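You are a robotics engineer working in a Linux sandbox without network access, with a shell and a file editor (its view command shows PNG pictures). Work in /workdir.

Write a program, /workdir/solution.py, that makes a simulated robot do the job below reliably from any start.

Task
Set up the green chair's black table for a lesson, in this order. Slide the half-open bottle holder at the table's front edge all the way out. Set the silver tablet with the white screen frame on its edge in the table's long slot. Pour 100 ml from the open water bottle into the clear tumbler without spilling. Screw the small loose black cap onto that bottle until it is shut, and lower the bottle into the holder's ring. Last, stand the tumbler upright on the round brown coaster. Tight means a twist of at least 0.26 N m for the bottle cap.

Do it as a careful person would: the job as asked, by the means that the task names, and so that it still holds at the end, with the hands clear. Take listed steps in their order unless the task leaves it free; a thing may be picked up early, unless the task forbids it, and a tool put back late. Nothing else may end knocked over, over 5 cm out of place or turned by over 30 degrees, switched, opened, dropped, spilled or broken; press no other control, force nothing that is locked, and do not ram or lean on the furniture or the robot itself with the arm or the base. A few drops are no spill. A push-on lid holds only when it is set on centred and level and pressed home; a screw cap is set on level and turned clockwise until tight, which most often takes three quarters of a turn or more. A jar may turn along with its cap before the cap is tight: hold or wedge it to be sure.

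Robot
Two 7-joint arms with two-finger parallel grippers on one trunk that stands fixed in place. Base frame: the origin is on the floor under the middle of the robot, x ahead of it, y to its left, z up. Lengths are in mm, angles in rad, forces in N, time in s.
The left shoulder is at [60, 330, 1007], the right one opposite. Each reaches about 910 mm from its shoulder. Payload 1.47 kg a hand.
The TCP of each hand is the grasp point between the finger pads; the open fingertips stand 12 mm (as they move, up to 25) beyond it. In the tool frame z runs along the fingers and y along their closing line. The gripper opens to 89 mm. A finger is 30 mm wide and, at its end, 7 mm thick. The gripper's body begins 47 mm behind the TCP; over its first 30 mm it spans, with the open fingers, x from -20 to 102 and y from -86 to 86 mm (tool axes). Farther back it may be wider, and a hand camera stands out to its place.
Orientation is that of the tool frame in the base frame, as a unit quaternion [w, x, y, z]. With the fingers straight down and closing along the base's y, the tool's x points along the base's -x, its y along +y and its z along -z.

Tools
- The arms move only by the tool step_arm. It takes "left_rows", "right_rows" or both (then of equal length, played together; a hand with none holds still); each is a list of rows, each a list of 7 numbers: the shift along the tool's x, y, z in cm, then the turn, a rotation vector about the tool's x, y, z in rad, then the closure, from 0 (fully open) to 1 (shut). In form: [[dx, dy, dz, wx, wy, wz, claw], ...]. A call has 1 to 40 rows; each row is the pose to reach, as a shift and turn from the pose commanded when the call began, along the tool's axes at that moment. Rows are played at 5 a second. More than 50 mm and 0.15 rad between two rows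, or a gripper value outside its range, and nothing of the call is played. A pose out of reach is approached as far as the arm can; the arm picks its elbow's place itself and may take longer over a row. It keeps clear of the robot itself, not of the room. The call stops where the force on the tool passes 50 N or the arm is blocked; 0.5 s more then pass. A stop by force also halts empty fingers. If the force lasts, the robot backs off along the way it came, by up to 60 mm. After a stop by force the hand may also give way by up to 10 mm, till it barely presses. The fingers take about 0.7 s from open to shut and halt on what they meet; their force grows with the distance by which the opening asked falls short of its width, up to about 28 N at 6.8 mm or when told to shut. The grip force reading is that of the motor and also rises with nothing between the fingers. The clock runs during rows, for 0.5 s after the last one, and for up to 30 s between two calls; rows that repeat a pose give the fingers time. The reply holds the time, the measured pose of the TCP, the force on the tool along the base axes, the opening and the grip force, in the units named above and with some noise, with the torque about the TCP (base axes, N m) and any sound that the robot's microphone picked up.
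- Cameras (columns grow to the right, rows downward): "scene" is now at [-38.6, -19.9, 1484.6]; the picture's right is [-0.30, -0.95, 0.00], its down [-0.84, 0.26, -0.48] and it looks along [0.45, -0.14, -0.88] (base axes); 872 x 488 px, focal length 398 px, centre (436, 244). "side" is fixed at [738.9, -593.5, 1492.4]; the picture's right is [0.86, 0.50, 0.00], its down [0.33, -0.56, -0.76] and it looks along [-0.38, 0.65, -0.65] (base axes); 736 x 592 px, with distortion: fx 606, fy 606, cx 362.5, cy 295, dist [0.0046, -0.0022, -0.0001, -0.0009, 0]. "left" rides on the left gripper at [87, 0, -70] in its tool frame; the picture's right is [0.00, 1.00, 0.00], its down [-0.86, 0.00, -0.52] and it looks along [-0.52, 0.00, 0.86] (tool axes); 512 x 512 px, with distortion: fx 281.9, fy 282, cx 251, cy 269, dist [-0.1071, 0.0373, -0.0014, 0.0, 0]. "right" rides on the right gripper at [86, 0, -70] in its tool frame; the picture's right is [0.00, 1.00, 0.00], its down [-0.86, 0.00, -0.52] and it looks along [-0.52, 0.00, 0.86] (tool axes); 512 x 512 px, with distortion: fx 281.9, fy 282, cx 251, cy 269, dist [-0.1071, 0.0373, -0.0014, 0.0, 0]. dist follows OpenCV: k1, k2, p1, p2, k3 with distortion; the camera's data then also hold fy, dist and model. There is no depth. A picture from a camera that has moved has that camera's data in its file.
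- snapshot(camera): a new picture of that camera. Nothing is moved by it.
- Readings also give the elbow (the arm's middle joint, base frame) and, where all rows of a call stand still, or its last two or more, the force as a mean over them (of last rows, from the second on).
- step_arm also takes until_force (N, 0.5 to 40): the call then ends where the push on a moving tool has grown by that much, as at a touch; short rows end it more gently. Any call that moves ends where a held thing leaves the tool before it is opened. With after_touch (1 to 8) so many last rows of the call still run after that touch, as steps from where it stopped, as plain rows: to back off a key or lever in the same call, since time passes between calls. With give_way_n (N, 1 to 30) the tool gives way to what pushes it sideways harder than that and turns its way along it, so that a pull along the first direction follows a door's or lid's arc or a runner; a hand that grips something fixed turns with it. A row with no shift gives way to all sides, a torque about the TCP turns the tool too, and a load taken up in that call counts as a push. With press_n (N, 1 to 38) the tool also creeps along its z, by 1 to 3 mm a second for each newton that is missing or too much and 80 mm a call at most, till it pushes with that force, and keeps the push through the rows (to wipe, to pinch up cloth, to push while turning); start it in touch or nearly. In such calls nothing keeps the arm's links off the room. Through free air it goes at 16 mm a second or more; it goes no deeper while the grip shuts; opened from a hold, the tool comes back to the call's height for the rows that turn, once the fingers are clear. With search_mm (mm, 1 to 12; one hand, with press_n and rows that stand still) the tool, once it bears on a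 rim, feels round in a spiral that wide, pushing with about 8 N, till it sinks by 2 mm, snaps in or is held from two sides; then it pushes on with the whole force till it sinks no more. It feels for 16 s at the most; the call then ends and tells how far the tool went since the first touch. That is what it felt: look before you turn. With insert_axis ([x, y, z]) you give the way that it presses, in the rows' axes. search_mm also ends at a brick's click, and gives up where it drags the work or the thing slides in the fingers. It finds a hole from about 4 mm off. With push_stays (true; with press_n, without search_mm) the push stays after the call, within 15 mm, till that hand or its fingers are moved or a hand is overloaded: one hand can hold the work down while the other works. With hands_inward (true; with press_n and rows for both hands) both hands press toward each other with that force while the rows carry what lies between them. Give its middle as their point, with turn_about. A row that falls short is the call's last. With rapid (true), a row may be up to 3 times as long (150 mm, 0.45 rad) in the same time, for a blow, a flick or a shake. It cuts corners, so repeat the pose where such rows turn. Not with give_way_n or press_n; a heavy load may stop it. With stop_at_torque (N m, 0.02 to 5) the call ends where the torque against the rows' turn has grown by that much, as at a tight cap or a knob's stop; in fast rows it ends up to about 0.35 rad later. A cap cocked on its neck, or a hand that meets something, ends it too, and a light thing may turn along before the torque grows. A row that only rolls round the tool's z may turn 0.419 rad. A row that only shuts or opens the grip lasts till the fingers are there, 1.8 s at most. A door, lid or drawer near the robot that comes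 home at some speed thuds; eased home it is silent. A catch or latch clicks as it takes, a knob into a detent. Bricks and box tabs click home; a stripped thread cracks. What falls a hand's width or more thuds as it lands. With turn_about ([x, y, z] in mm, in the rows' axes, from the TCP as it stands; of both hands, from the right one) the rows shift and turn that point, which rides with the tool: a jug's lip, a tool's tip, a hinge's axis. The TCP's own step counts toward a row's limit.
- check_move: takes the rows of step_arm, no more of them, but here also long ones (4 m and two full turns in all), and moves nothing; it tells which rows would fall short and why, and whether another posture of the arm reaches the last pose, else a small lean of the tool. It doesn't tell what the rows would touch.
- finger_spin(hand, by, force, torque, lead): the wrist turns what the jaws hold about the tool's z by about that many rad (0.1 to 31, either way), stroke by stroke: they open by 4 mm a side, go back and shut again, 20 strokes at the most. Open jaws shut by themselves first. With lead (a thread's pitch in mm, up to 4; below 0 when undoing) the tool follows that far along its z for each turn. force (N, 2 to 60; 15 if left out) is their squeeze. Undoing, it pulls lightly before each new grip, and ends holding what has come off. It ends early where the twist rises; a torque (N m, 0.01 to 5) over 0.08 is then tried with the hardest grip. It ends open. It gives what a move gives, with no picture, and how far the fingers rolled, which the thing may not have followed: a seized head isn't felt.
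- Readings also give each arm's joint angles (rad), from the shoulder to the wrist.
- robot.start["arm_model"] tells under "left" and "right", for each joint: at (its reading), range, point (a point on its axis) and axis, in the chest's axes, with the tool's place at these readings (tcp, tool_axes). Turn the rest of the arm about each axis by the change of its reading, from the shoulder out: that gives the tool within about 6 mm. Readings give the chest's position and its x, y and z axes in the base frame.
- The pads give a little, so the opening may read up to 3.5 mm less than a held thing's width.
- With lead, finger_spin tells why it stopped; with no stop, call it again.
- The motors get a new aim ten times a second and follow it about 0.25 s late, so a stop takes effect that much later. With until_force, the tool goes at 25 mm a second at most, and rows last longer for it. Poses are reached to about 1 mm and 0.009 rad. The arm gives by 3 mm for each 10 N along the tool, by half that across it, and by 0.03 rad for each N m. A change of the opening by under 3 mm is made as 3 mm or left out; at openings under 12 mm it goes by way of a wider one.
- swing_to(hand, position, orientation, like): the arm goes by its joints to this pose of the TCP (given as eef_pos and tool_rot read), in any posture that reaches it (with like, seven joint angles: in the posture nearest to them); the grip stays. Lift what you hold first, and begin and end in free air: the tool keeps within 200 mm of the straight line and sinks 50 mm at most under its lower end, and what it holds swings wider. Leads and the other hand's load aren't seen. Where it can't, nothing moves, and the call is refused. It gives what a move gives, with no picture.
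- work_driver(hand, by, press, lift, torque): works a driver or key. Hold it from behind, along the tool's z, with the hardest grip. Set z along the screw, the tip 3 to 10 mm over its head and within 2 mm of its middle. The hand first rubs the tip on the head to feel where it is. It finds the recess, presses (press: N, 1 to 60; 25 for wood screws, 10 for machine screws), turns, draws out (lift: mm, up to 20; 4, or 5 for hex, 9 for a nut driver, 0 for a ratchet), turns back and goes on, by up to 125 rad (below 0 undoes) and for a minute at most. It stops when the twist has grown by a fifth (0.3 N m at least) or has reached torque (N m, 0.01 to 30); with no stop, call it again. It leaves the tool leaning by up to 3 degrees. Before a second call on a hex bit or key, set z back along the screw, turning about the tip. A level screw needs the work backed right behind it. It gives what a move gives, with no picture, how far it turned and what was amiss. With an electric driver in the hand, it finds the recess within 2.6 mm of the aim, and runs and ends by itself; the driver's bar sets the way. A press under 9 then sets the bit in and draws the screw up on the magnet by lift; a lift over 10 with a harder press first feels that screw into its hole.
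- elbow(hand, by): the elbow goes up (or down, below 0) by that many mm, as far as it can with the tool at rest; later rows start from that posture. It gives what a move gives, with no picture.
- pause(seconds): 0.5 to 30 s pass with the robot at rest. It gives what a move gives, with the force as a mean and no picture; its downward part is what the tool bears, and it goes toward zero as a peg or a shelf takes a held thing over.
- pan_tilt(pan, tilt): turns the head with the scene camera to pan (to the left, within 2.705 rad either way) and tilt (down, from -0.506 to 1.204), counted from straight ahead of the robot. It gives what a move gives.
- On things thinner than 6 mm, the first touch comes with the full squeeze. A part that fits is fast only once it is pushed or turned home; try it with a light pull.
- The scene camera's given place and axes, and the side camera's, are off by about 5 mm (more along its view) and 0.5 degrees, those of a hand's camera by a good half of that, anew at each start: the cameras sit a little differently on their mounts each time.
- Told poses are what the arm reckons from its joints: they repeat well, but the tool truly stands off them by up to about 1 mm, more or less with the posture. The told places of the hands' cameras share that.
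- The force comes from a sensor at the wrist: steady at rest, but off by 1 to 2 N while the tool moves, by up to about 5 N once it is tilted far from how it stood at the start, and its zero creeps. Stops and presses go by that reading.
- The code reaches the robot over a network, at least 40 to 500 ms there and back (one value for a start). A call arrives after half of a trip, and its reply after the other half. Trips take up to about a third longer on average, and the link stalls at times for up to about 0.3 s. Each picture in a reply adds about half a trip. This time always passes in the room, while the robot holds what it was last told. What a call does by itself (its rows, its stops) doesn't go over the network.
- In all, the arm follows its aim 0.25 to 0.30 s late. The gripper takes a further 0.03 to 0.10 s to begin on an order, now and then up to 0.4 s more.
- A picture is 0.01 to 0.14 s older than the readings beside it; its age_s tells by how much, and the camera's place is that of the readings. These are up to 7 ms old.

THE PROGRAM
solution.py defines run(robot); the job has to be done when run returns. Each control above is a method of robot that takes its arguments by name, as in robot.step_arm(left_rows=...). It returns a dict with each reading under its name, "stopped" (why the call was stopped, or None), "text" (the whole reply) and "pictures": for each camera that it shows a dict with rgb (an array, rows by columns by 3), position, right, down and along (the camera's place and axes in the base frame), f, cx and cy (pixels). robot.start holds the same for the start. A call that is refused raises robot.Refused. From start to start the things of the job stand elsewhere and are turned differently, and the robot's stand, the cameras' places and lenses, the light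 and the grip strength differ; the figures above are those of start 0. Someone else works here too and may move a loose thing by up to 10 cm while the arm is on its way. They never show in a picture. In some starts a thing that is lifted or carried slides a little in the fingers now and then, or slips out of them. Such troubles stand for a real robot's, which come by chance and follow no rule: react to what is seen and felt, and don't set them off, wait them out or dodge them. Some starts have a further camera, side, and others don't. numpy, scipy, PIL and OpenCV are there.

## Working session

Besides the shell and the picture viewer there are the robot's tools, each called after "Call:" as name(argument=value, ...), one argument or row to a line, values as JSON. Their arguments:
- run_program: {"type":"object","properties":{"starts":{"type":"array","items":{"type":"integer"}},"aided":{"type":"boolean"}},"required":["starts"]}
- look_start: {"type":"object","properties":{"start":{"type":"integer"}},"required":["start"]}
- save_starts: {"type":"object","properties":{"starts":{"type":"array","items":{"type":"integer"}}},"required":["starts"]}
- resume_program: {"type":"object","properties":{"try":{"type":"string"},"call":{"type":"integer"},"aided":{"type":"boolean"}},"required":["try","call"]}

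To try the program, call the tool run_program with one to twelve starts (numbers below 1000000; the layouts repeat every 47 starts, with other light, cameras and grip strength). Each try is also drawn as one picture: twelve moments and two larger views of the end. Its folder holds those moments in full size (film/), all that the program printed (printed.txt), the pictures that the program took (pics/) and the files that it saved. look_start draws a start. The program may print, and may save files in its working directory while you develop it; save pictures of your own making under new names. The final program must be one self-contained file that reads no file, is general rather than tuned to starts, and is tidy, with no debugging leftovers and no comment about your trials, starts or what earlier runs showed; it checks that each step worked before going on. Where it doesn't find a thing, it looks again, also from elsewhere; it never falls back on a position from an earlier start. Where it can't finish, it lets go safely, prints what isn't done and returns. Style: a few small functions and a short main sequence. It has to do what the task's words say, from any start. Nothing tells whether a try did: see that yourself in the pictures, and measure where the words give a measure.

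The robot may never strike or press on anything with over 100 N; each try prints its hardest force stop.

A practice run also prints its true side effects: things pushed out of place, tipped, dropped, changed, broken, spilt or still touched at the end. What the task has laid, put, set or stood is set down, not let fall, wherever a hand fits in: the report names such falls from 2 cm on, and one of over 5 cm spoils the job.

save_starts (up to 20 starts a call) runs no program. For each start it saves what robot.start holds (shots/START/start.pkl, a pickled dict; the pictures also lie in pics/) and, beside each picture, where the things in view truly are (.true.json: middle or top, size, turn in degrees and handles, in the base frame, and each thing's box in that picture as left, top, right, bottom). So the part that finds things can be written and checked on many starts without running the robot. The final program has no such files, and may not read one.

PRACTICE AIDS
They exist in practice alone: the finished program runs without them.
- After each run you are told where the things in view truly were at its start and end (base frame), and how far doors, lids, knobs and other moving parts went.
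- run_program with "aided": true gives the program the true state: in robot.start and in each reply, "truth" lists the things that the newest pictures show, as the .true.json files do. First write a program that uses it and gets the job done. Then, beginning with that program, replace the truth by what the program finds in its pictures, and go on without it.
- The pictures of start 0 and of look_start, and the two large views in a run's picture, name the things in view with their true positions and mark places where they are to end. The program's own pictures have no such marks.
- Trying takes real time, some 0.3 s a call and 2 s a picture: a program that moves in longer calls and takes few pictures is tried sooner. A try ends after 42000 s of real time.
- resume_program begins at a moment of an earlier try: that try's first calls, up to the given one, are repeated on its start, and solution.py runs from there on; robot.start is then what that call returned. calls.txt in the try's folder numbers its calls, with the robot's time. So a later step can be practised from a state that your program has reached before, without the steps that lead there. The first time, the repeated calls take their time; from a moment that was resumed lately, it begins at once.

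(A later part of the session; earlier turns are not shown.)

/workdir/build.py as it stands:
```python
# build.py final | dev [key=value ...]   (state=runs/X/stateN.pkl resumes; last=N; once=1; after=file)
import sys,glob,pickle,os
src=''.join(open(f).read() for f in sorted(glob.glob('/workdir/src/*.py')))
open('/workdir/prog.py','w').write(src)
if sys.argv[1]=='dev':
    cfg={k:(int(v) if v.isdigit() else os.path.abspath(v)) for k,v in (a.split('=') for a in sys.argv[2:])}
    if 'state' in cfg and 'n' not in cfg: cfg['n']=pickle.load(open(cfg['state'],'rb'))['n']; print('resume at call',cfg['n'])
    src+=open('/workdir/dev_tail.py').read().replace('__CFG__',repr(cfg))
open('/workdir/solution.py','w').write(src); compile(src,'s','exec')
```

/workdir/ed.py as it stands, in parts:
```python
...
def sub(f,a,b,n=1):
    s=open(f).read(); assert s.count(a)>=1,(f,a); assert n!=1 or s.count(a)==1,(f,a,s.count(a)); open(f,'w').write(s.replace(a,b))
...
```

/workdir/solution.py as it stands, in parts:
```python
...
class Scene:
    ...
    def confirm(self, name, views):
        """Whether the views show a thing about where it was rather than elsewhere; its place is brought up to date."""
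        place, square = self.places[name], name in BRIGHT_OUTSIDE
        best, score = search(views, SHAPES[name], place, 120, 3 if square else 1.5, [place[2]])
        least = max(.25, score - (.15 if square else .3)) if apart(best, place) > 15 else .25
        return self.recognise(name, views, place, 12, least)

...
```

```bash
cd /workdir && cat src/e_steps.py
```

```text
# ---------------------------------------------------------------- the things and the holder

def survey(scene):
    """Finds the table, measures the cameras' mounts on its edges and the tablet's, and finds the loose things."""
    views, head_turns = scene.look('scene', 'left', 'right'), [(0, .95), (.6, .95), (-.6, .95), (0, .6)]
    while not scene.recognise('table', views, np.array([420, 0]), 450, .45):
        require(head_turns, 'the table is not to be seen')
        pan, tilt = head_turns.pop(0)
        scene.robot.pan_tilt(pan=pan, tilt=tilt)
        views = scene.look('scene')
    scene.left.park()
    for stand, azimuth in (((50, -110), 160), ((130, -10), 80), ((190, -120), 0)):
        scene.overlook(scene.right, stand, (140, -60), azimuth)
        views += scene.look('right')
    scene.find('tablet', views)
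    tour = scene.tour()
    views += tour + scene.look('scene')
    places, scene.mounts = refine(views, {name: scene.places[name] for name in ('table', 'tablet')}, scene.mounts)
    scene.places = {name: place[:3] for name, place in places.items()}
    for view in views:
        view.correct(scene.mounts[view.camera])
    for name in ('bottle', 'tumbler', 'cap'):
        scene.find(name, tour)
    scene.find('coaster', [view for view in views if view.camera != 'left'])


def ring_position(scene):
    """How far out the holder's ring is, as x in the table's frame, seen from the right hand."""
    views = scene.look('right')
    scene.track_table(views + scene.look('scene'))
    require(scene.recognise('ring', views, scene.on_table(RING_OUT + 25, RING_Y), 45, .2), 'the ring is not to be seen')
    return scene.in_table(scene.places['ring'])[0]


def slide_holder_out(scene):
    """Hooks the shut fingers into the ring and draws the holder to its stop."""
    arm, axes = scene.right, scene.hand_axes(90, 90)
    scene.left.park()
    arm.travel([(scene.on_table(x, RING_Y, -2), axes) for x in (RING_OUT + 20, RING_OUT - 30)])
    arm.grip(0)
    arm.move(scene.on_table(RING_OUT + 20, RING_Y, 190))
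    arm.move(scene.on_table(ring_position(scene) - 17, RING_Y, 40))
    require(not arm.feel(-42 * UP, 6, 25), 'the fingers missed the ring')
    arm.move(scene.on_table(RING_OUT - 20, RING_Y, -2), speed=30)
    stopped = arm.feel(scene.on_table(RING_OUT - 36, RING_Y, -2) - arm.position, 4.5, 10)
    arm.move(arm.position + 8 * scene.heading(0), speed=30)
    arm.move(spot(arm.position, TOP + 190))
    require(ring_position(scene) < RING_OUT + (5 if stopped else 2), 'the holder is not all the way out')
    arm.park()


# ---------------------------------------------------------------- the tablet

def steady_table(scene):
    """Presses the left hand's fingers on a free spot, as the chair swivels under the least sideways push."""
    arm, options = scene.left, []
    for x, y, azimuth in itertools.product((30, 90), (270, 310, 220), (-140, 80, -90, 170)):
        poses = [(scene.on_table(x, y, TIPS + height), scene.hand_axes(azimuth, 90)) for height in (120, 60, 0)]
        options.append((scene.clearance(cloud(poses, hand_points(0))), poses))
    poses, = scene.choose(arm, options)
    arm.travel(poses)
    arm.grip(0)
    arm.move(poses[-1][0] + 15 * UP)
    require(arm.feel(-25 * UP, 3), 'the left hand did not meet the table')
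    arm.follow([arm.pose] * 4, press_n=8, push_stays=True)


def tablet_end(scene, side):
    """The middle of the lying tablet's left (1) or right (-1) end, in the table's frame."""
    tablet = scene.places['tablet']
    return scene.in_table(spot(tablet, 0) + side * TABLET_LENGTH / 2 * heading(tablet[2] + 90))


def push_tablet(scene, distance):
    """Pushes the tablet to the right by its end: with spread fingers, or, where that is barred, a short way off centre."""
    arm, options, (x, y, _) = scene.right, [], tablet_end(scene, 1)
    skew = np.sin(np.radians(scene.places['tablet'][2] - scene.places['table'][2]))
    stances = (70, 0), (30, 0), (20, -20), (20, 20), (20, -35), (20, 35), (10, -48)
    for (opening, aside), lean in itertools.product(stances, (0, 14, 26, 36)):
        behind = 19.5 - lean / 4 + skew * aside + abs(skew) * opening / 2
        poses = [(scene.on_table(x + aside, y + behind, TIPS + height), scene.hand_axes(-90, 90 + lean))
                 for height in (170, 80, 20, 0)]
        options.append((scene.clearance(cloud(poses, hand_points(opening))), poses, opening, aside))
    poses, opening, aside = scene.choose(arm, options, 10)
    arm.travel(poses)
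    arm.grip(opening)
    scene.approach(arm, 'tablet', poses[:-1], ['right', 'scene'])
    require(arm.feel(-35 * UP, 3) and arm.position[2] < TOP + TIPS + 8, 'the fingers did not reach the table')
    distance, way = min(distance, 25) if aside else distance, scene.heading(-90)
    arm.move(arm.position + 2.5 * UP, speed=30)
    arm.move(arm.position + (distance + 4) * way, speed=25)
    arm.way_out = 20 * UP - 6 * way
    arm.withdraw()
    scene.places['tablet'] = scene.places['tablet'] + distance * way


def overhang_tablet(scene):
    """Slides the tablet's end out over the table's right edge: only a little if it would drag the coaster along."""
    for pushes in range(6):
        scene.overlook(scene.right, (90, -110), (140, -100), 0)
        views = scene.look('right', 'scene')
        scene.track_table(views)
        if not scene.confirm('tablet', views):
            scene.find('tablet', views)
        scene.recognise('coaster', views, scene.places['coaster'], 60, .35)
        x, y, _ = scene.in_table(scene.places['coaster']) - scene.in_table(scene.places['tablet'])
        on_coaster = abs(x) < TABLET_WIDTH / 2 + 54 and abs(y) < TABLET_LENGTH / 2 + 50
        distance = tablet_end(scene, -1)[1] - RIGHT_EDGE + (32 + 4 * scene.misses if on_coaster else 66)
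        if distance < 4 + 2 * pushes * (not on_coaster):
            scene.left.withdraw()
            return
        if scene.left.position[2] > TOP + 50:
            steady_table(scene)
        push_tablet(scene, distance)
    raise Failure('the tablet does not slide')


def check_tablet_stands(scene, y):
    """Finds the upper edge of the tablet, which may lean either way in the slot."""
    views, fits = scene.look('left', 'scene'), []
    for lean in np.radians(np.arange(-36, 37, 4)):
        edge = TABLET_WIDTH * np.sin(lean), y, TABLET_WIDTH * np.cos(lean) - SLOT_DEPTH
        shapes = [outline(5, TABLET_LENGTH / 2, 1, TOP + edge[2])]
        fits.append((search(views, shapes, scene.on_table(*edge), 8, 1.5, [scene.places['table'][2]])[1], edge))
    require(max(fits)[0] > .5, 'the tablet is not seen standing')
    scene.tablet_edge = max(fits)[1]


def stand_tablet(scene):
    """Pinches the tablet's free end and stands it in the slot on the long edge that has no buttons."""
    overhang_tablet(scene)
    arm, options, middle = scene.right, [], -45
    inset = TABLET_LENGTH / 2 - min(21, RIGHT_EDGE - tablet_end(scene, -1)[1] - TIPS - 8 - 2 * scene.misses)
    scene.locate('tablet')
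    tablet = scene.places['tablet']
    along = heading(tablet[2] + 90)
    for slant in (8, 4, 0):
        poses = [(spot(tablet, TOP + 5) - (inset + back) * along, hand_axes(tablet[2] + 90 + slant, 0, 90))
                 for back in (70, 45, 0)]
        poses.append((scene.on_table(0, middle - inset, TABLET_WIDTH / 2 + 25), scene.hand_axes(90, slant)))
        options.append((100, poses))
    poses, = scene.choose(arm, options)
    arm.travel(poses)
    arm.grip(44)
    scene.approach(arm, 'tablet', poses[:-1], ['left', 'scene'])
    arm.take('tablet', scene.places['tablet'], (4, 12))
    above, upright = poses[-1]
    arm.move(arm.position + 25 * UP, speed=40)
    arm.check_hold()
    arm.move(spot(arm.position, above[2]), upright, speed=110)
    arm.check_hold()
    scene.track_table(scene.look('left', 'scene'))
    arm.move(above, speed=70)
    arm.lower_into(scene.on_table(0, middle - inset, TABLET_WIDTH / 2 - SLOT_DEPTH), upright, SLOT_DEPTH,
                   [x * scene.heading(0) for x in (0, 3, -3, 6, -6)], 6)
    arm.release(16)
    arm.grip(89)
    arm.way_out = 70 * scene.heading(-90)
    arm.withdraw()
    check_tablet_stands(scene, middle)


# ---------------------------------------------------------------- the water

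def tilted(tumbler, upright, direction, angle):
    """The pose that tips the bottle towards the direction, with its lip over the tumbler once water may run."""
    sine, cosine, neck = np.sin(np.radians(angle)), np.cos(np.radians(angle)), BOTTLE_HEIGHT - GRIP_HEIGHT
    back = max(104, neck * sine + MOUTH_RADIUS * cosine + 14)
    lip = TOP + TUMBLER_HEIGHT + np.interp(angle, [60, 70, 80, 90], [36, 22, 14, 12])
    z = max(TOP + 94, lip - neck * cosine + MOUTH_RADIUS * sine)
    return spot(tumbler, z) - back * heading(direction), turn(angle * heading(direction + 90)) @ upright


def take_tumbler(scene, arm, target):
    """Takes the tumbler from the side, or where there is no room for that by its rim, and carries it over the target."""
    options = []
    scene.other(arm).park()
    for (pitch, height), swivel, azimuth in itertools.product(((8, 58), (25, 73), (45, 76), (65, 76), (85, 76)), (0, -30, 30),
                                                              arm.sense * np.array([60, 45, 80, 30, 100, 15, 0, -20])):
        axes = scene.hand_axes(azimuth, pitch)
        poses = [(spot(scene.places['tumbler'], TOP + height) - back * axes[:, 2], axes) for back in (120, 60, 1)]
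        end = poses[-1][0] + spot(target - scene.places['tumbler'], 24), scene.hand_axes(azimuth + swivel, pitch)
        ending = [(end[0] - back * end[1][:, 2] - 24 * UP, end[1]) for back in (0, 70)]
        gap = scene.clearance(cloud(poses + ending, hand_points(89)), ['tumbler', 'coaster'])
        options.append((gap, poses + between(poses[-1], end, (.3, .6)) + ending, end))
    poses, end = scene.choose(arm, options, 15)
    arm.travel(poses)
    arm.grip(89)
    scene.approach(arm, 'tumbler', poses[:3], [arm.name])
    arm.take('tumbler', scene.places['tumbler'], (70, 83))
    scene.lift(arm, 24)
    scene.carry(arm, *end)


def set_tumbler_down(scene, arm):
    require(arm.feel(-36 * UP, 3, 10), 'the tumbler met no ground')
    arm.check_hold()
    arm.release()
    scene.places['tumbler'], arm.way_out = spot(arm.position, 0), -70 * arm.axes[:, 2]
    arm.park()


def make_room(scene):
    """Moves the tumbler to a roomy spot if it stands near the tablet or too far away, or if a hand has found no room."""
    def reach(place):
        return apart(place, scene.right.pivots[1])

    def room(place):
        keep_off = [('bottle', 45, 128), ('cap', 0, 85), ('coaster', 0, 95)]  # the hand needs room on the bottle's right
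        gaps = [apart(place, scene.places[name] - aside * scene.heading(90)) - least
                for name, aside, least in keep_off if name in scene.places]
        return min(scene.in_table(place)[0] - 225, 830 - reach(place), *gaps)

    tumbler = scene.places['tumbler']
    if scene.cramped or reach(tumbler) > 855 or 'bottle' in scene.places and scene.in_table(tumbler)[0] < 225:
        arm, scene.cramped = scene.left if reach(tumbler) > 855 or scene.misses == 3 else scene.right, False
        scene.locate('tumbler')
        take_tumbler(scene, arm, max((scene.on_table(x, y) for x in range(260, 321, 15) for y in range(30, 281, 10)), key=room))
        set_tumbler_down(scene, arm)
        scene.locate('tumbler')


def lift_bottle(scene):
    """Grips the bottle from the side, along the roomiest way, and lifts it off the table."""
    arm, options = scene.right, []
    make_room(scene)
    scene.locate('bottle')
    for azimuth in (90, 80, 100, 70, 110, 75, 65, 60, 120, 130):
        axes = scene.hand_axes(azimuth, 8)
        poses = [(spot(scene.places['bottle'], TOP + GRIP_HEIGHT) - back * axes[:, 2], axes) for back in (95, 45, 0)]
        options.append((scene.clearance(cloud([*poses, (poses[0][0] + 60 * UP, axes)], hand_points(79)), ['bottle']), poses))
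    poses, = scene.choose(arm, options)
    arm.travel(poses)
    arm.grip(79)
    scene.approach(arm, 'bottle', poses, ['left'])
    arm.take('bottle', scene.places['bottle'], (BOTTLE_SQUEEZE + 1.5, 72), BOTTLE_SQUEEZE)
    scene.lift(arm, 30)


def plan_pour(scene):
    """The right hand's upright axes and the direction to tip in, with the points that hand and bottle sweep."""
    arm, tumbler, options = scene.right, scene.places['tumbler'], []
    hand, bottle = hand_points(arm.width), arm.bulk
    for azimuth, aside in [*itertools.product((80, 65, 95, 50), (0, -45, -65)), (80, -90), (95, -90), (110, -90)]:
        direction = scene.places['table'][2] + azimuth + aside
        poses = [tilted(tumbler, scene.hand_axes(azimuth, 8), direction, angle) for angle in (0, 25, 50, 75, 100)]
        gap = min(scene.clearance(cloud(poses, hand), ['bottle']), scene.clearance(cloud(poses, bottle), ['bottle', 'tumbler']) + 14)
        options.append((gap, poses, direction))
    poses, direction = scene.choose(arm, options)
    return poses[0][1], direction, cloud(poses, np.vstack([hand, bottle]))


def check_tumbler(scene, views):
    seen, score = search(views, SHAPES['tumbler'], scene.places['tumbler'], 24, 1)
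    require(score > .25 and apart(seen, scene.places['tumbler']) < 16, 'the tumbler is no longer where it was')


def watch_tumbler(scene, swept):
    """Brings the left camera close to the tumbler, looking down at its near wall past the bottle."""
    arm, tumbler, options = scene.left, scene.places['tumbler'], []
    hand, swept = hand_points(89), KDTree(swept)
    for azimuth in (-80, -65, -95, -50, -110, -35, -125, -20, -140, 0):
        poses = [(spot(tumbler, TOP + 78) - 120 * scene.heading(azimuth), scene.hand_axes(azimuth, 8))]
        options.append((min(swept.query(cloud(poses, hand))[0].min() - 20, scene.clearance(cloud(poses, hand), ['bottle'])), poses))
    poses, = scene.choose(arm, options)
    arm.travel(poses)
    for height, speed in ((42, 130), (0, 50)):
        arm.move(poses[0][0] + height * UP, poses[0][1], speed)
        check_tumbler(scene, scene.look('left'))


def tumbler_wall(scene):
    """How the tumbler's wall looks now. Until water runs, this also makes sure that the tumbler is in its place."""
    views = scene.look('left')
    if not scene.poured:
        check_tumbler(scene, views)
    return near_wall(views[0], scene.places['tumbler'])


def settled_level(scene, least, most):
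    """The ml in the tumbler, once two readings in a row agree, or None if no level is clear within the bounds."""
    last = None
    for _ in range(6):
        seen = water_in(tumbler_wall(scene) - scene.dry_wall, least, most)
        if seen and last and abs(seen - last) < 2.5 or not seen and last == seen:
            break
        last = seen
        scene.robot.pause(seconds=1)
    return seen


def meter_out(scene, tip):
    """Tips the bottle until water shows, then pours ever smaller doses, reading the level after each."""
    angle, dose, least, most = scene.tilt, 0., scene.poured - 10, scene.poured + 35
    tip(np.linspace(0, angle, 14))
    if not scene.poured:
        scene.dry_wall = tumbler_wall(scene)
    while PORTION - scene.poured > max(3, .17 * dose):
        require(angle < 112, 'the bottle ran dry')
        if scene.poured:
            missing = PORTION - scene.poured
            step, dwell = np.clip((.8 * missing - .3 * dose) / YIELD, .1, 2), int(np.clip(missing, 6, 16))
            tip([angle - 2.5] + [angle + step] * dwell + [angle + step - 2.5] + [angle + step - 5] * 13)
            most = max(most, scene.poured) + 1.6 * YIELD * step + 15
            seen = settled_level(scene, least, most)
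        else:
            step, most = np.interp(angle, [50, 75], [4, 2]), 35
            tip([angle + step] * 3)
            seen = water_in(tumbler_wall(scene) - scene.dry_wall, 0, 0)
        if seen is None:  # there is water but no clear level, so the dose is reckoned from the tilt
            dose = YIELD * (step if scene.poured else 1)
        else:
            dose, least, most = seen - scene.poured, seen - 10, seen
        scene.poured, scene.tilt, angle = scene.poured + dose, max(scene.tilt, angle - 6), angle + step
    print(f'The tumbler holds about {scene.poured:.0f} ml.')


def pour(scene):
    """Pours the portion, and ends with the bottle upright in the right hand."""
    arm = scene.right
    scene.locate('tumbler')
    lift_bottle(scene)
    scene.locate('tumbler')
    scene.left.park()
    upright, direction, swept = plan_pour(scene)
    scene.carry(arm, *tilted(scene.places['tumbler'], upright, direction, 0))
    watch_tumbler(scene, swept)
    scene.check_aloft(arm)

    def tip(angles):
        stopped = arm.follow([tilted(scene.places['tumbler'], upright, direction, angle) for angle in angles])
        arm.check_hold()
        require(not stopped, 'the bottle met something')

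    try:
        meter_out(scene, tip)
    finally:
        tip(np.r_[np.arange(np.linalg.norm(turn_of(upright.T @ arm.axes)) - 4, 0, -5), 0])
    scene.left.withdraw()


# ---------------------------------------------------------------- the cap, the ring and the coaster

def set_bottle_down(scene):
    """Stands the bottle where the left hand has room both for it and for the cap, lets it settle and holds it again."""
    arm, options = scene.right, []
    scene.glance()
    points = np.vstack([hand_points(89), arm.bulk])
    for x, y, azimuth in itertools.product((150, 120, 180, 210, 100), (70, 30, 110, -10, -50, 150), (85, 100, 70, 115)):
        position, axes = scene.on_table(x, y, GRIP_HEIGHT), scene.hand_axes(azimuth, 8)
        gap = scene.clearance(cloud([(position - back * axes[:, 2], axes) for back in (0, 85, 170)], points), ['bottle'])
        if apart(position, scene.left.pivots[1]) < 620:
            options.append((min(gap, (apart(position, scene.places['cap']) - 85) / 2.8), [(position, axes)]))
    ((position, axes),), = scene.choose(arm, options)
    scene.carry(arm, position + 26 * UP, axes)
    require(arm.feel(-38 * UP, 2.5, 10), 'the bottle did not meet the table')
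    scene.places['bottle'], arm.way_out = spot(arm.position, 0), -170 * axes[:, 2]
    arm.release(76)
    arm.take('bottle', scene.places['bottle'], (BOTTLE_SQUEEZE + 1.5, 72), BOTTLE_SQUEEZE)


def take_cap(scene):
    """Grips the cap; where there is room, from two sides in turn, which centres it between the fingers."""
    arm, options = scene.left, []
    scene.locate('cap')
    for sweep, azimuth in itertools.product((90, 0), sorted(range(-165, 31, 15), key=lambda azimuth: abs(azimuth + 60))):
        poses = [(spot(scene.places['cap'], TOP + height), scene.hand_axes(azimuth, 90)) for height in (130, 70, CAP_GRIP)]
        turned = between(poses[-1], (poses[-1][0], scene.hand_axes(azimuth + sweep, 90)))
        options.append((scene.clearance(cloud(poses + turned, hand_points(50)), ['cap']), poses + turned[-1:], sweep))
    poses, sweep = scene.choose(arm, options, 10)
    arm.travel(poses)
    arm.grip(50)
    scene.approach(arm, 'cap', poses[:-1], ['left'])
    if sweep:
        arm.grip(0)
        arm.grip(50)
        arm.move(arm.position, poses[-1][1], speed=180)
    arm.take('cap', scene.places['cap'], (28, 35))


def find_neck(scene):
    """Measures the neck from two opposite sides with the left camera, so that the camera's own errors cancel."""
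    arm, views = scene.left, []
    scene.locate('bottle')
    for azimuth in (-120, 60):
        pose = spot(scene.places['bottle'], TOP + 240), scene.hand_axes(azimuth, 90)
        arm.travel([pose])
        arm.move(*pose)
        views += scene.look('left')
    require(scene.confirm('bottle', views), 'the neck is not to be seen')


def seat_cap(scene):
    """Lowers the cap until it rests on the neck and feels it into place."""
    arm, on_neck = scene.left, spot(scene.places['bottle'], TOP + BOTTLE_HEIGHT + CAP_GRIP)
    arm.move(spot(arm.position, on_neck[2] + 24))
    arm.check_hold()
    arm.move(on_neck + 24 * UP, scene.hand_axes(0, 90))
    arm.check_hold()
    arm.move(on_neck + 9 * UP, speed=30)
    arm.feel(-24 * UP, 3, 8)
    arm.follow([arm.pose] * 3, press_n=6, search_mm=4)
    arm.check_hold()


def tighten_cap(scene):
    """Turns the cap until it resists. Returns whether it did, and then lies as low as a shut cap does."""
    arm = scene.left
    for _ in range(3):
        stopped = arm.spin(14, force=20, torque=TWIST, lead=3)
        if stopped:
            break
    arm.move(spot(arm.position, TOP + SHUT_HEIGHT + TIPS + 12), speed=60)
    arm.grip(0)
    low = arm.feel(-22 * UP, 3, 8) and arm.position[2] < TOP + SHUT_HEIGHT + TIPS + 2.5
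    arm.move(arm.position + 10 * UP, speed=40)
    return low and 'torque asked' in (stopped or '')


def screw_cap_on(scene):
    """Screws the cap tight while the right hand holds the bottle on the table. A cap that jams is taken off again."""
    arm = scene.left
    if not scene.right.holds():
        lift_bottle(scene)
    set_bottle_down(scene)
    find_neck(scene)
    take_cap(scene)
    arm.way_out = np.zeros(3)
    seat_cap(scene)
    if not tighten_cap(scene):
        arm.grip(50)
        arm.move(spot(arm.position, TOP + BOTTLE_HEIGHT + CAP_GRIP - 10), speed=40)
        arm.spin(-14, force=30, lead=-3)
        arm.grip(0)
        arm.move(arm.position + 30 * UP, speed=30)
        raise Failure('the cap did not shut the bottle')
    arm.load = None
    del scene.places['cap']
    scene.places['shut bottle'] = scene.places.pop('bottle')


def stow_bottle(scene):
    """Carries the shut bottle by its cap and lowers it into the holder's ring."""
    arm, axes, height = scene.left, scene.hand_axes(0, 90), SHUT_HEIGHT + 4
    if scene.right.load is None:
        scene.locate('shut bottle')
        arm.travel([(spot(scene.places['shut bottle'], TOP + height), axes)])
        scene.approach(arm, 'shut bottle', [(spot(scene.places['shut bottle'], TOP + 240), axes)] * 2, ['left'])
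    arm.grip(56)
    arm.move(spot(scene.places['shut bottle'], TOP + height), speed=40)
    arm.take('shut bottle', scene.places['shut bottle'], (28, 38))
    scene.right.release()
    scene.right.withdraw()
    scene.lift(arm, 22)
    scene.carry(arm, scene.on_table(RING_OUT, RING_Y, height + 22), axes)
    scene.track_table(scene.look('left', 'scene'))
    arm.lower_into(scene.on_table(RING_OUT, RING_Y, height - RING_DEPTH), axes, RING_DEPTH,
                   [np.zeros(3)] + [4 * scene.heading(azimuth) for azimuth in (0, 180, 90, -90)], 2.5)
    arm.release(62)
    scene.places['shut bottle'] = spot(arm.position, 0)
    arm.withdraw()


def serve_tumbler(scene):
    """Stands the tumbler on the coaster."""
    arm = scene.right
    arm.park()
    scene.locate('tumbler', 'coaster')
    make_room(scene)
    take_tumbler(scene, arm, scene.places['coaster'])
    scene.locate('coaster')
    scene.left.park()
    scene.carry(arm, spot(scene.places['coaster'], arm.position[2]), arm.axes)
    set_tumbler_down(scene, arm)
    views, rim = scene.watch('coaster'), [circle(38.7, TOP + TUMBLER_HEIGHT + 5)]
    scene.confirm('coaster', views)
    seen, score = search(views, rim, scene.places['coaster'], 20, 1)
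    require(score > .2 and apart(seen, scene.places['coaster']) < 14, 'the tumbler is not on the coaster')
    scene.left.park()


STEPS = [('find the things', survey), ('slide the holder out', slide_holder_out),
         ('stand the tablet in the slot', stand_tablet), ('pour the water', pour),
         ('screw the cap on', screw_cap_on), ('lower the bottle into the ring', stow_bottle),
         ('stand the tumbler on the coaster', serve_tumbler)]


def attempt(scene, title, step):
    """Tries a step a few times, clearing the hands after each miss."""
    scene.cramped = False
    for scene.misses in range(5):
        try:
            step(scene)
            return True
        except Exception as trouble:
            print(f'Could not {title}: {trouble}.')
            scene.let_go()
    return False


def run(robot):
    scene = Scene(robot)
    for index, (title, step) in enumerate(STEPS):
        if not attempt(scene, title, step):
            print('Not done:', '; '.join(title for title, _ in STEPS[index:]))
            return
    print('The table is set up.')
```

```bash
cd /workdir && cat ed.py && cat anom.py && cat dev_tail.py && cat exp/tipout.py && ls exp
```

```text
A,B,C,D,Es=['/workdir/src/'+x for x in ('a_geometry.py','b_vision.py','c_arm.py','d_scene.py','e_steps.py')]
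def sub(f,a,b,n=1):
    s=open(f).read(); assert s.count(a)>=1,(f,a); assert n!=1 or s.count(a)==1,(f,a,s.count(a)); open(f,'w').write(s.replace(a,b))
def span(f,a,b,new):
    s=open(f).read(); i=s.index(a); j=s.index(b,i) if b else len(s); open(f,'w').write(s[:i]+new+s[j:])
# compact anomalies of a run: python anom.py RUN
import sys,glob,re
for d in sorted(glob.glob(f'runs/{sys.argv[1]}_*')):
    try: L=open(d+'/log.txt').read().split('\n')
    except OSError: print(d,'no log'); continue
    o=[]; w=[]
    for i,l in enumerate(L):
        m=re.match(r'  TRUE #(\d+) (.*) moved (\[.*?\])',l)
        if m:
            nxt=next((x for x in L[i:] if x.startswith('#')),''); who=nxt.split()[2] if nxt else ''
            same=nxt.startswith('#'+m[1]+' ')
            if not same or not re.match(r'lift|check_aloft|carry|tip|lower_into|seat_cap|stand_tablet|set_|tighten|serve|push_tablet/move',who) or m[2]=='coaster':
                if not(m[2]=='water bottle' and 'step 3' in ''.join(L[:i]) and 'watch_tumbler' in ''.join(L[:i]) and 'step 4' not in ''.join(L[:i])): o.append(f'#{m[1]} {m[2]} {m[3]} {who}')
        elif l.startswith('PRINT') and 'holds about' not in l: o.append(l[6:110])
        elif 'REFUSED' in l: o.append(l[:60])
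        elif ' NO ' in l: o.append(' '.join(l.split()[:8]))
        elif l.startswith('  water'): w.append(l.split()[1])
        elif 'Traceback' in l: o.append('TRACEBACK')
        elif 'err [' in l:
            e=[float(x) for x in l.split('err [')[1].split(']')[0].split()]
            if max(map(abs,e))>4.5 and 'ring' not in l: o.append(f'err {l.split()[1]} {e}')
        if 'fingers rolled' in l: w.append('roll'+re.search(r'rolled: ([-\d.]+)',l)[1][:4]+('' if 'torque asked' in l else '!'))
    print(d.split('_')[1],' '.join(w),'|',re.sub(' +',' ','; '.join(dict.fromkeys(o)))[:int(sys.argv[2]) if len(sys.argv)>2 else 600])


# ================= DEV ONLY =================
import pickle, json, traceback, time, sys
np.set_printoptions(suppress=True, linewidth=200, precision=1)
CFG = __CFG__
def log(*a):
    with open('log.txt', 'a') as f: print(*a, file=f)
NM = {'shut bottle': 'water bottle', 'bottle': 'water bottle', 'cap': 'bottle cap', 'tumbler': 'tumbler', 'coaster': 'coaster', 'tablet': 'tablet', 'table': 'green chair tablet slot', 'ring': 'green chair bottle holder ring'}
class Spy:
    def __init__(s, robot):
        s.r = robot; s.Refused = robot.Refused; s.start = dict(robot.start); s.n = CFG.get('n', 0); s.T = {}; s.pics = []; s.calls = []
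        if 'arm_model' not in s.start:
            s.start.update(robot.pause(seconds=.5)); s.n += 1
            s.start['arm_model'] = pickle.load(open(CFG['state'], 'rb'))['model']
    def __getattr__(s, name):
        def f(**kw):
            t0 = time.time()
            try: r = getattr(s.r, name)(**kw)
            except s.Refused as e: log(f'#{s.n} REFUSED {name}', str(e)[:200]); s.n += 1; raise
            s.n += 1; s.calls.append(dict(n=s.n, name=name, kw=kw, t0=t0, t1=time.time(), cpu=time.process_time(), **{k: v for k, v in r.items() if k not in ('pictures', 'truth', 'arm_model')}))
            for t in r.get('truth', []):
                o = s.T.get(t['name']); s.T[t['name']] = t; c = lambda t: np.array(t.get('centre', t.get('top')), float)
                if o and 'chair' not in t['name'] and 'button' not in t['name'] and np.linalg.norm(c(t) - c(o)) > 8: log(f"  TRUE #{s.n} {t['name']} moved", c(t) - c(o), 'to', c(t))
            if name == 'snapshot':
                s.pics.append((s.n, kw['camera'], dict(s.T))); return r
            h = kw.get('hand') or ('left' if 'left_rows' in kw else 'right'); who = sys._getframe(2).f_code.co_name; fr = sys._getframe(2)
            while fr.f_code.co_name in ('follow', 'call'): fr = fr.f_back
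            if fr.f_code.co_name in ('tip', 'settled_level') and not r['stopped']: return r
            o = {k: v for k, v in kw.items() if k in ('until_force', 'press_n', 'search_mm', 'by')}
            extra = [l for l in r['text'].split('\n') if not l.startswith(('left_', 'right_', 'chest', 'head', 'time', 'stopped', 'truth'))] if 'search_mm' in kw or name == 'finger_spin' else ''
            log(f"#{s.n} {r['time']:.0f}s {fr.f_back.f_code.co_name}/{fr.f_code.co_name} {h[0]}", r[h + '_eef_pos'], 'F', r[h + '_ft_force'], 'w', r[h + '_width'], 'q' + str(np.array(r[h + '_joint angles'])).replace('  ', ' ').replace('. ', ' '), o or '', extra, (r['stopped'] or '').split('the force on the tool changed by as much')[0][:170])
            return r
        return f
_rec = Scene.recognise
_search = search
def search(*a, **k):
    r = _search(*a, **k); search.scores.append(r[1])
    who = sys._getframe(1).f_code.co_name
    if who in ('serve_tumbler',) or who == 'tumbler_wall' and r[1] < .45 or who == 'check_tablet_stands' and r[1] > .45: log('  search', who, r[0], round(r[1], 2))
    return r
def recognise(s, name, views, centre, span, least):
    search.scores = []; ok = _rec(s, name, views, centre, span, least); t = s.robot.T.get(NM[name]); e = ''
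    if t and ok: e = s.places[name][:2] - np.array(t.get('centre', t.get('top')))[:2]
    log(f'  see {name} {"".join(v.camera[0] for v in views)} span {span} score {search.scores[0]:.2f}/{least:.2f} {"ok" if ok else "NO"}', s.places.get(name), 'err', e, *(() if ok and len(e) and abs(e).max() < 5 else ('true', t and t.get('centre', t.get('top'))))); return ok
search.scores = []
Scene.recognise = recognise
_water = water_in
def water_in(gain, *a):
    v = _water(gain, *a); st = np.median(gain[8:] - gain[:-8], 1); L = {**sys._getframe(2).f_locals, **sys._getframe(1).f_locals}
    if v != 0 or a[1]: log(f"  water {v and round(v, 1)} at {L.get('angle', 0):.1f} steps {st[:108].max():.0f}@{WALL_HEIGHTS[4 + st[:108].argmax()]:.0f} {st[100:].min():.0f} #{L['scene'].robot.n} bounds {a[0]:.0f} {a[1]:.0f} free {_water(gain, 0, 300)}")
    return v
_choose = Scene.choose
def choose(s, arm, options, *a):
    t = time.time(); r = _choose(s, arm, options, *a); i = [k for k, o in enumerate(options) if o[1] is r[0]][0]
    log(f'  choose {sys._getframe(1).f_code.co_name} option {i}/{len(options)} gap {options[i][0]:.0f} ({time.time() - t:.1f}s)'); return r
Scene.choose = choose
def print(*a, file=None, _p=print):
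    if file: _p(*a, file=file)
    else:
        _p(*a); log('PRINT', *a); e = sys.exc_info()[1]
        if e is not None and not isinstance(e, Failure): log(traceback.format_exc())
def run(robot):
    spy = Spy(robot); scene = Scene(spy); first = 0
    if 'before' in CFG: exec(open(CFG['before']).read(), globals())
    if 'state' in CFG:
        st = pickle.load(open(CFG['state'], 'rb')); first = st['index']; scene.__dict__.update(st['scene'])
        for h in ('left', 'right'): getattr(scene, h).__dict__.update(st[h]); getattr(scene, h).note(spy.start)
    try:
        for index, (title, step) in enumerate(STEPS):
            if index < first or index > CFG.get('last', 9) or CFG.get('skip'): continue
            log(f'== step {index} {title} at call {spy.n}')
            pickle.dump(dict(index=index, n=spy.n, model=spy.start['arm_model'], scene={k: v for k, v in scene.__dict__.items() if k not in ('robot', 'left', 'right')},
                             **{h: {k: v for k, v in getattr(scene, h).__dict__.items() if k != 'robot'} for h in ('left', 'right')}), open(f'state{index}.pkl', 'wb'))
            if CFG.get('once'):
                step(scene)
            elif not attempt(scene, title, step): print('Not done', title); break
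        if 'after' in CFG: exec(open(CFG['after']).read(), dict(globals(), scene=scene, spy=spy))
    except Exception:
        log(traceback.format_exc()); print('EXC', traceback.format_exc().split('\n')[-2])
    pickle.dump(dict(pics=spy.pics, mounts=scene.mounts, calls=spy.calls), open('pics.pkl', 'wb'))
# after the whole job: take the tumbler again and empty it (report gives the ml)
arm=scene.right; t=scene.places['tumbler']; axes=scene.hand_axes(60,20)
poses=[(spot(t,TOP+70)-b*axes[:,2],axes) for b in (120,0)]
arm.travel(poses); arm.grip(89); arm.move(*poses[0]); arm.move(*poses[1],speed=50); arm.grip(0); arm.move(arm.position+120*UP)
arm.move(arm.position,arm.axes@yaw(75)); arm.move(arm.position,arm.axes@yaw(75)); arm.call('pause',seconds=6)
e1.py
e2.py
fault.py
probe.py
probe2.py
tipout.py
```

```bash
cd /workdir && python - <<'E'
from ed import *
sub(D,"score - (.15 if square else .3)","score - (.15 if square else .36)")
sub(Es,"""    last = None
    for _ in range(6):""","""    last = np.nan
    for _ in range(6):""")
E
python build.py final && python -m pyflakes solution.py; awk 'length>125' solution.py | wc -l; awk '{print length}' solution.py | sort -n | tail -3; wc solution.py; python build.py dev
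```

```text
4
128
132
133
 1193  7167 59311 solution.py
python3.13: No module named pyflakes
```

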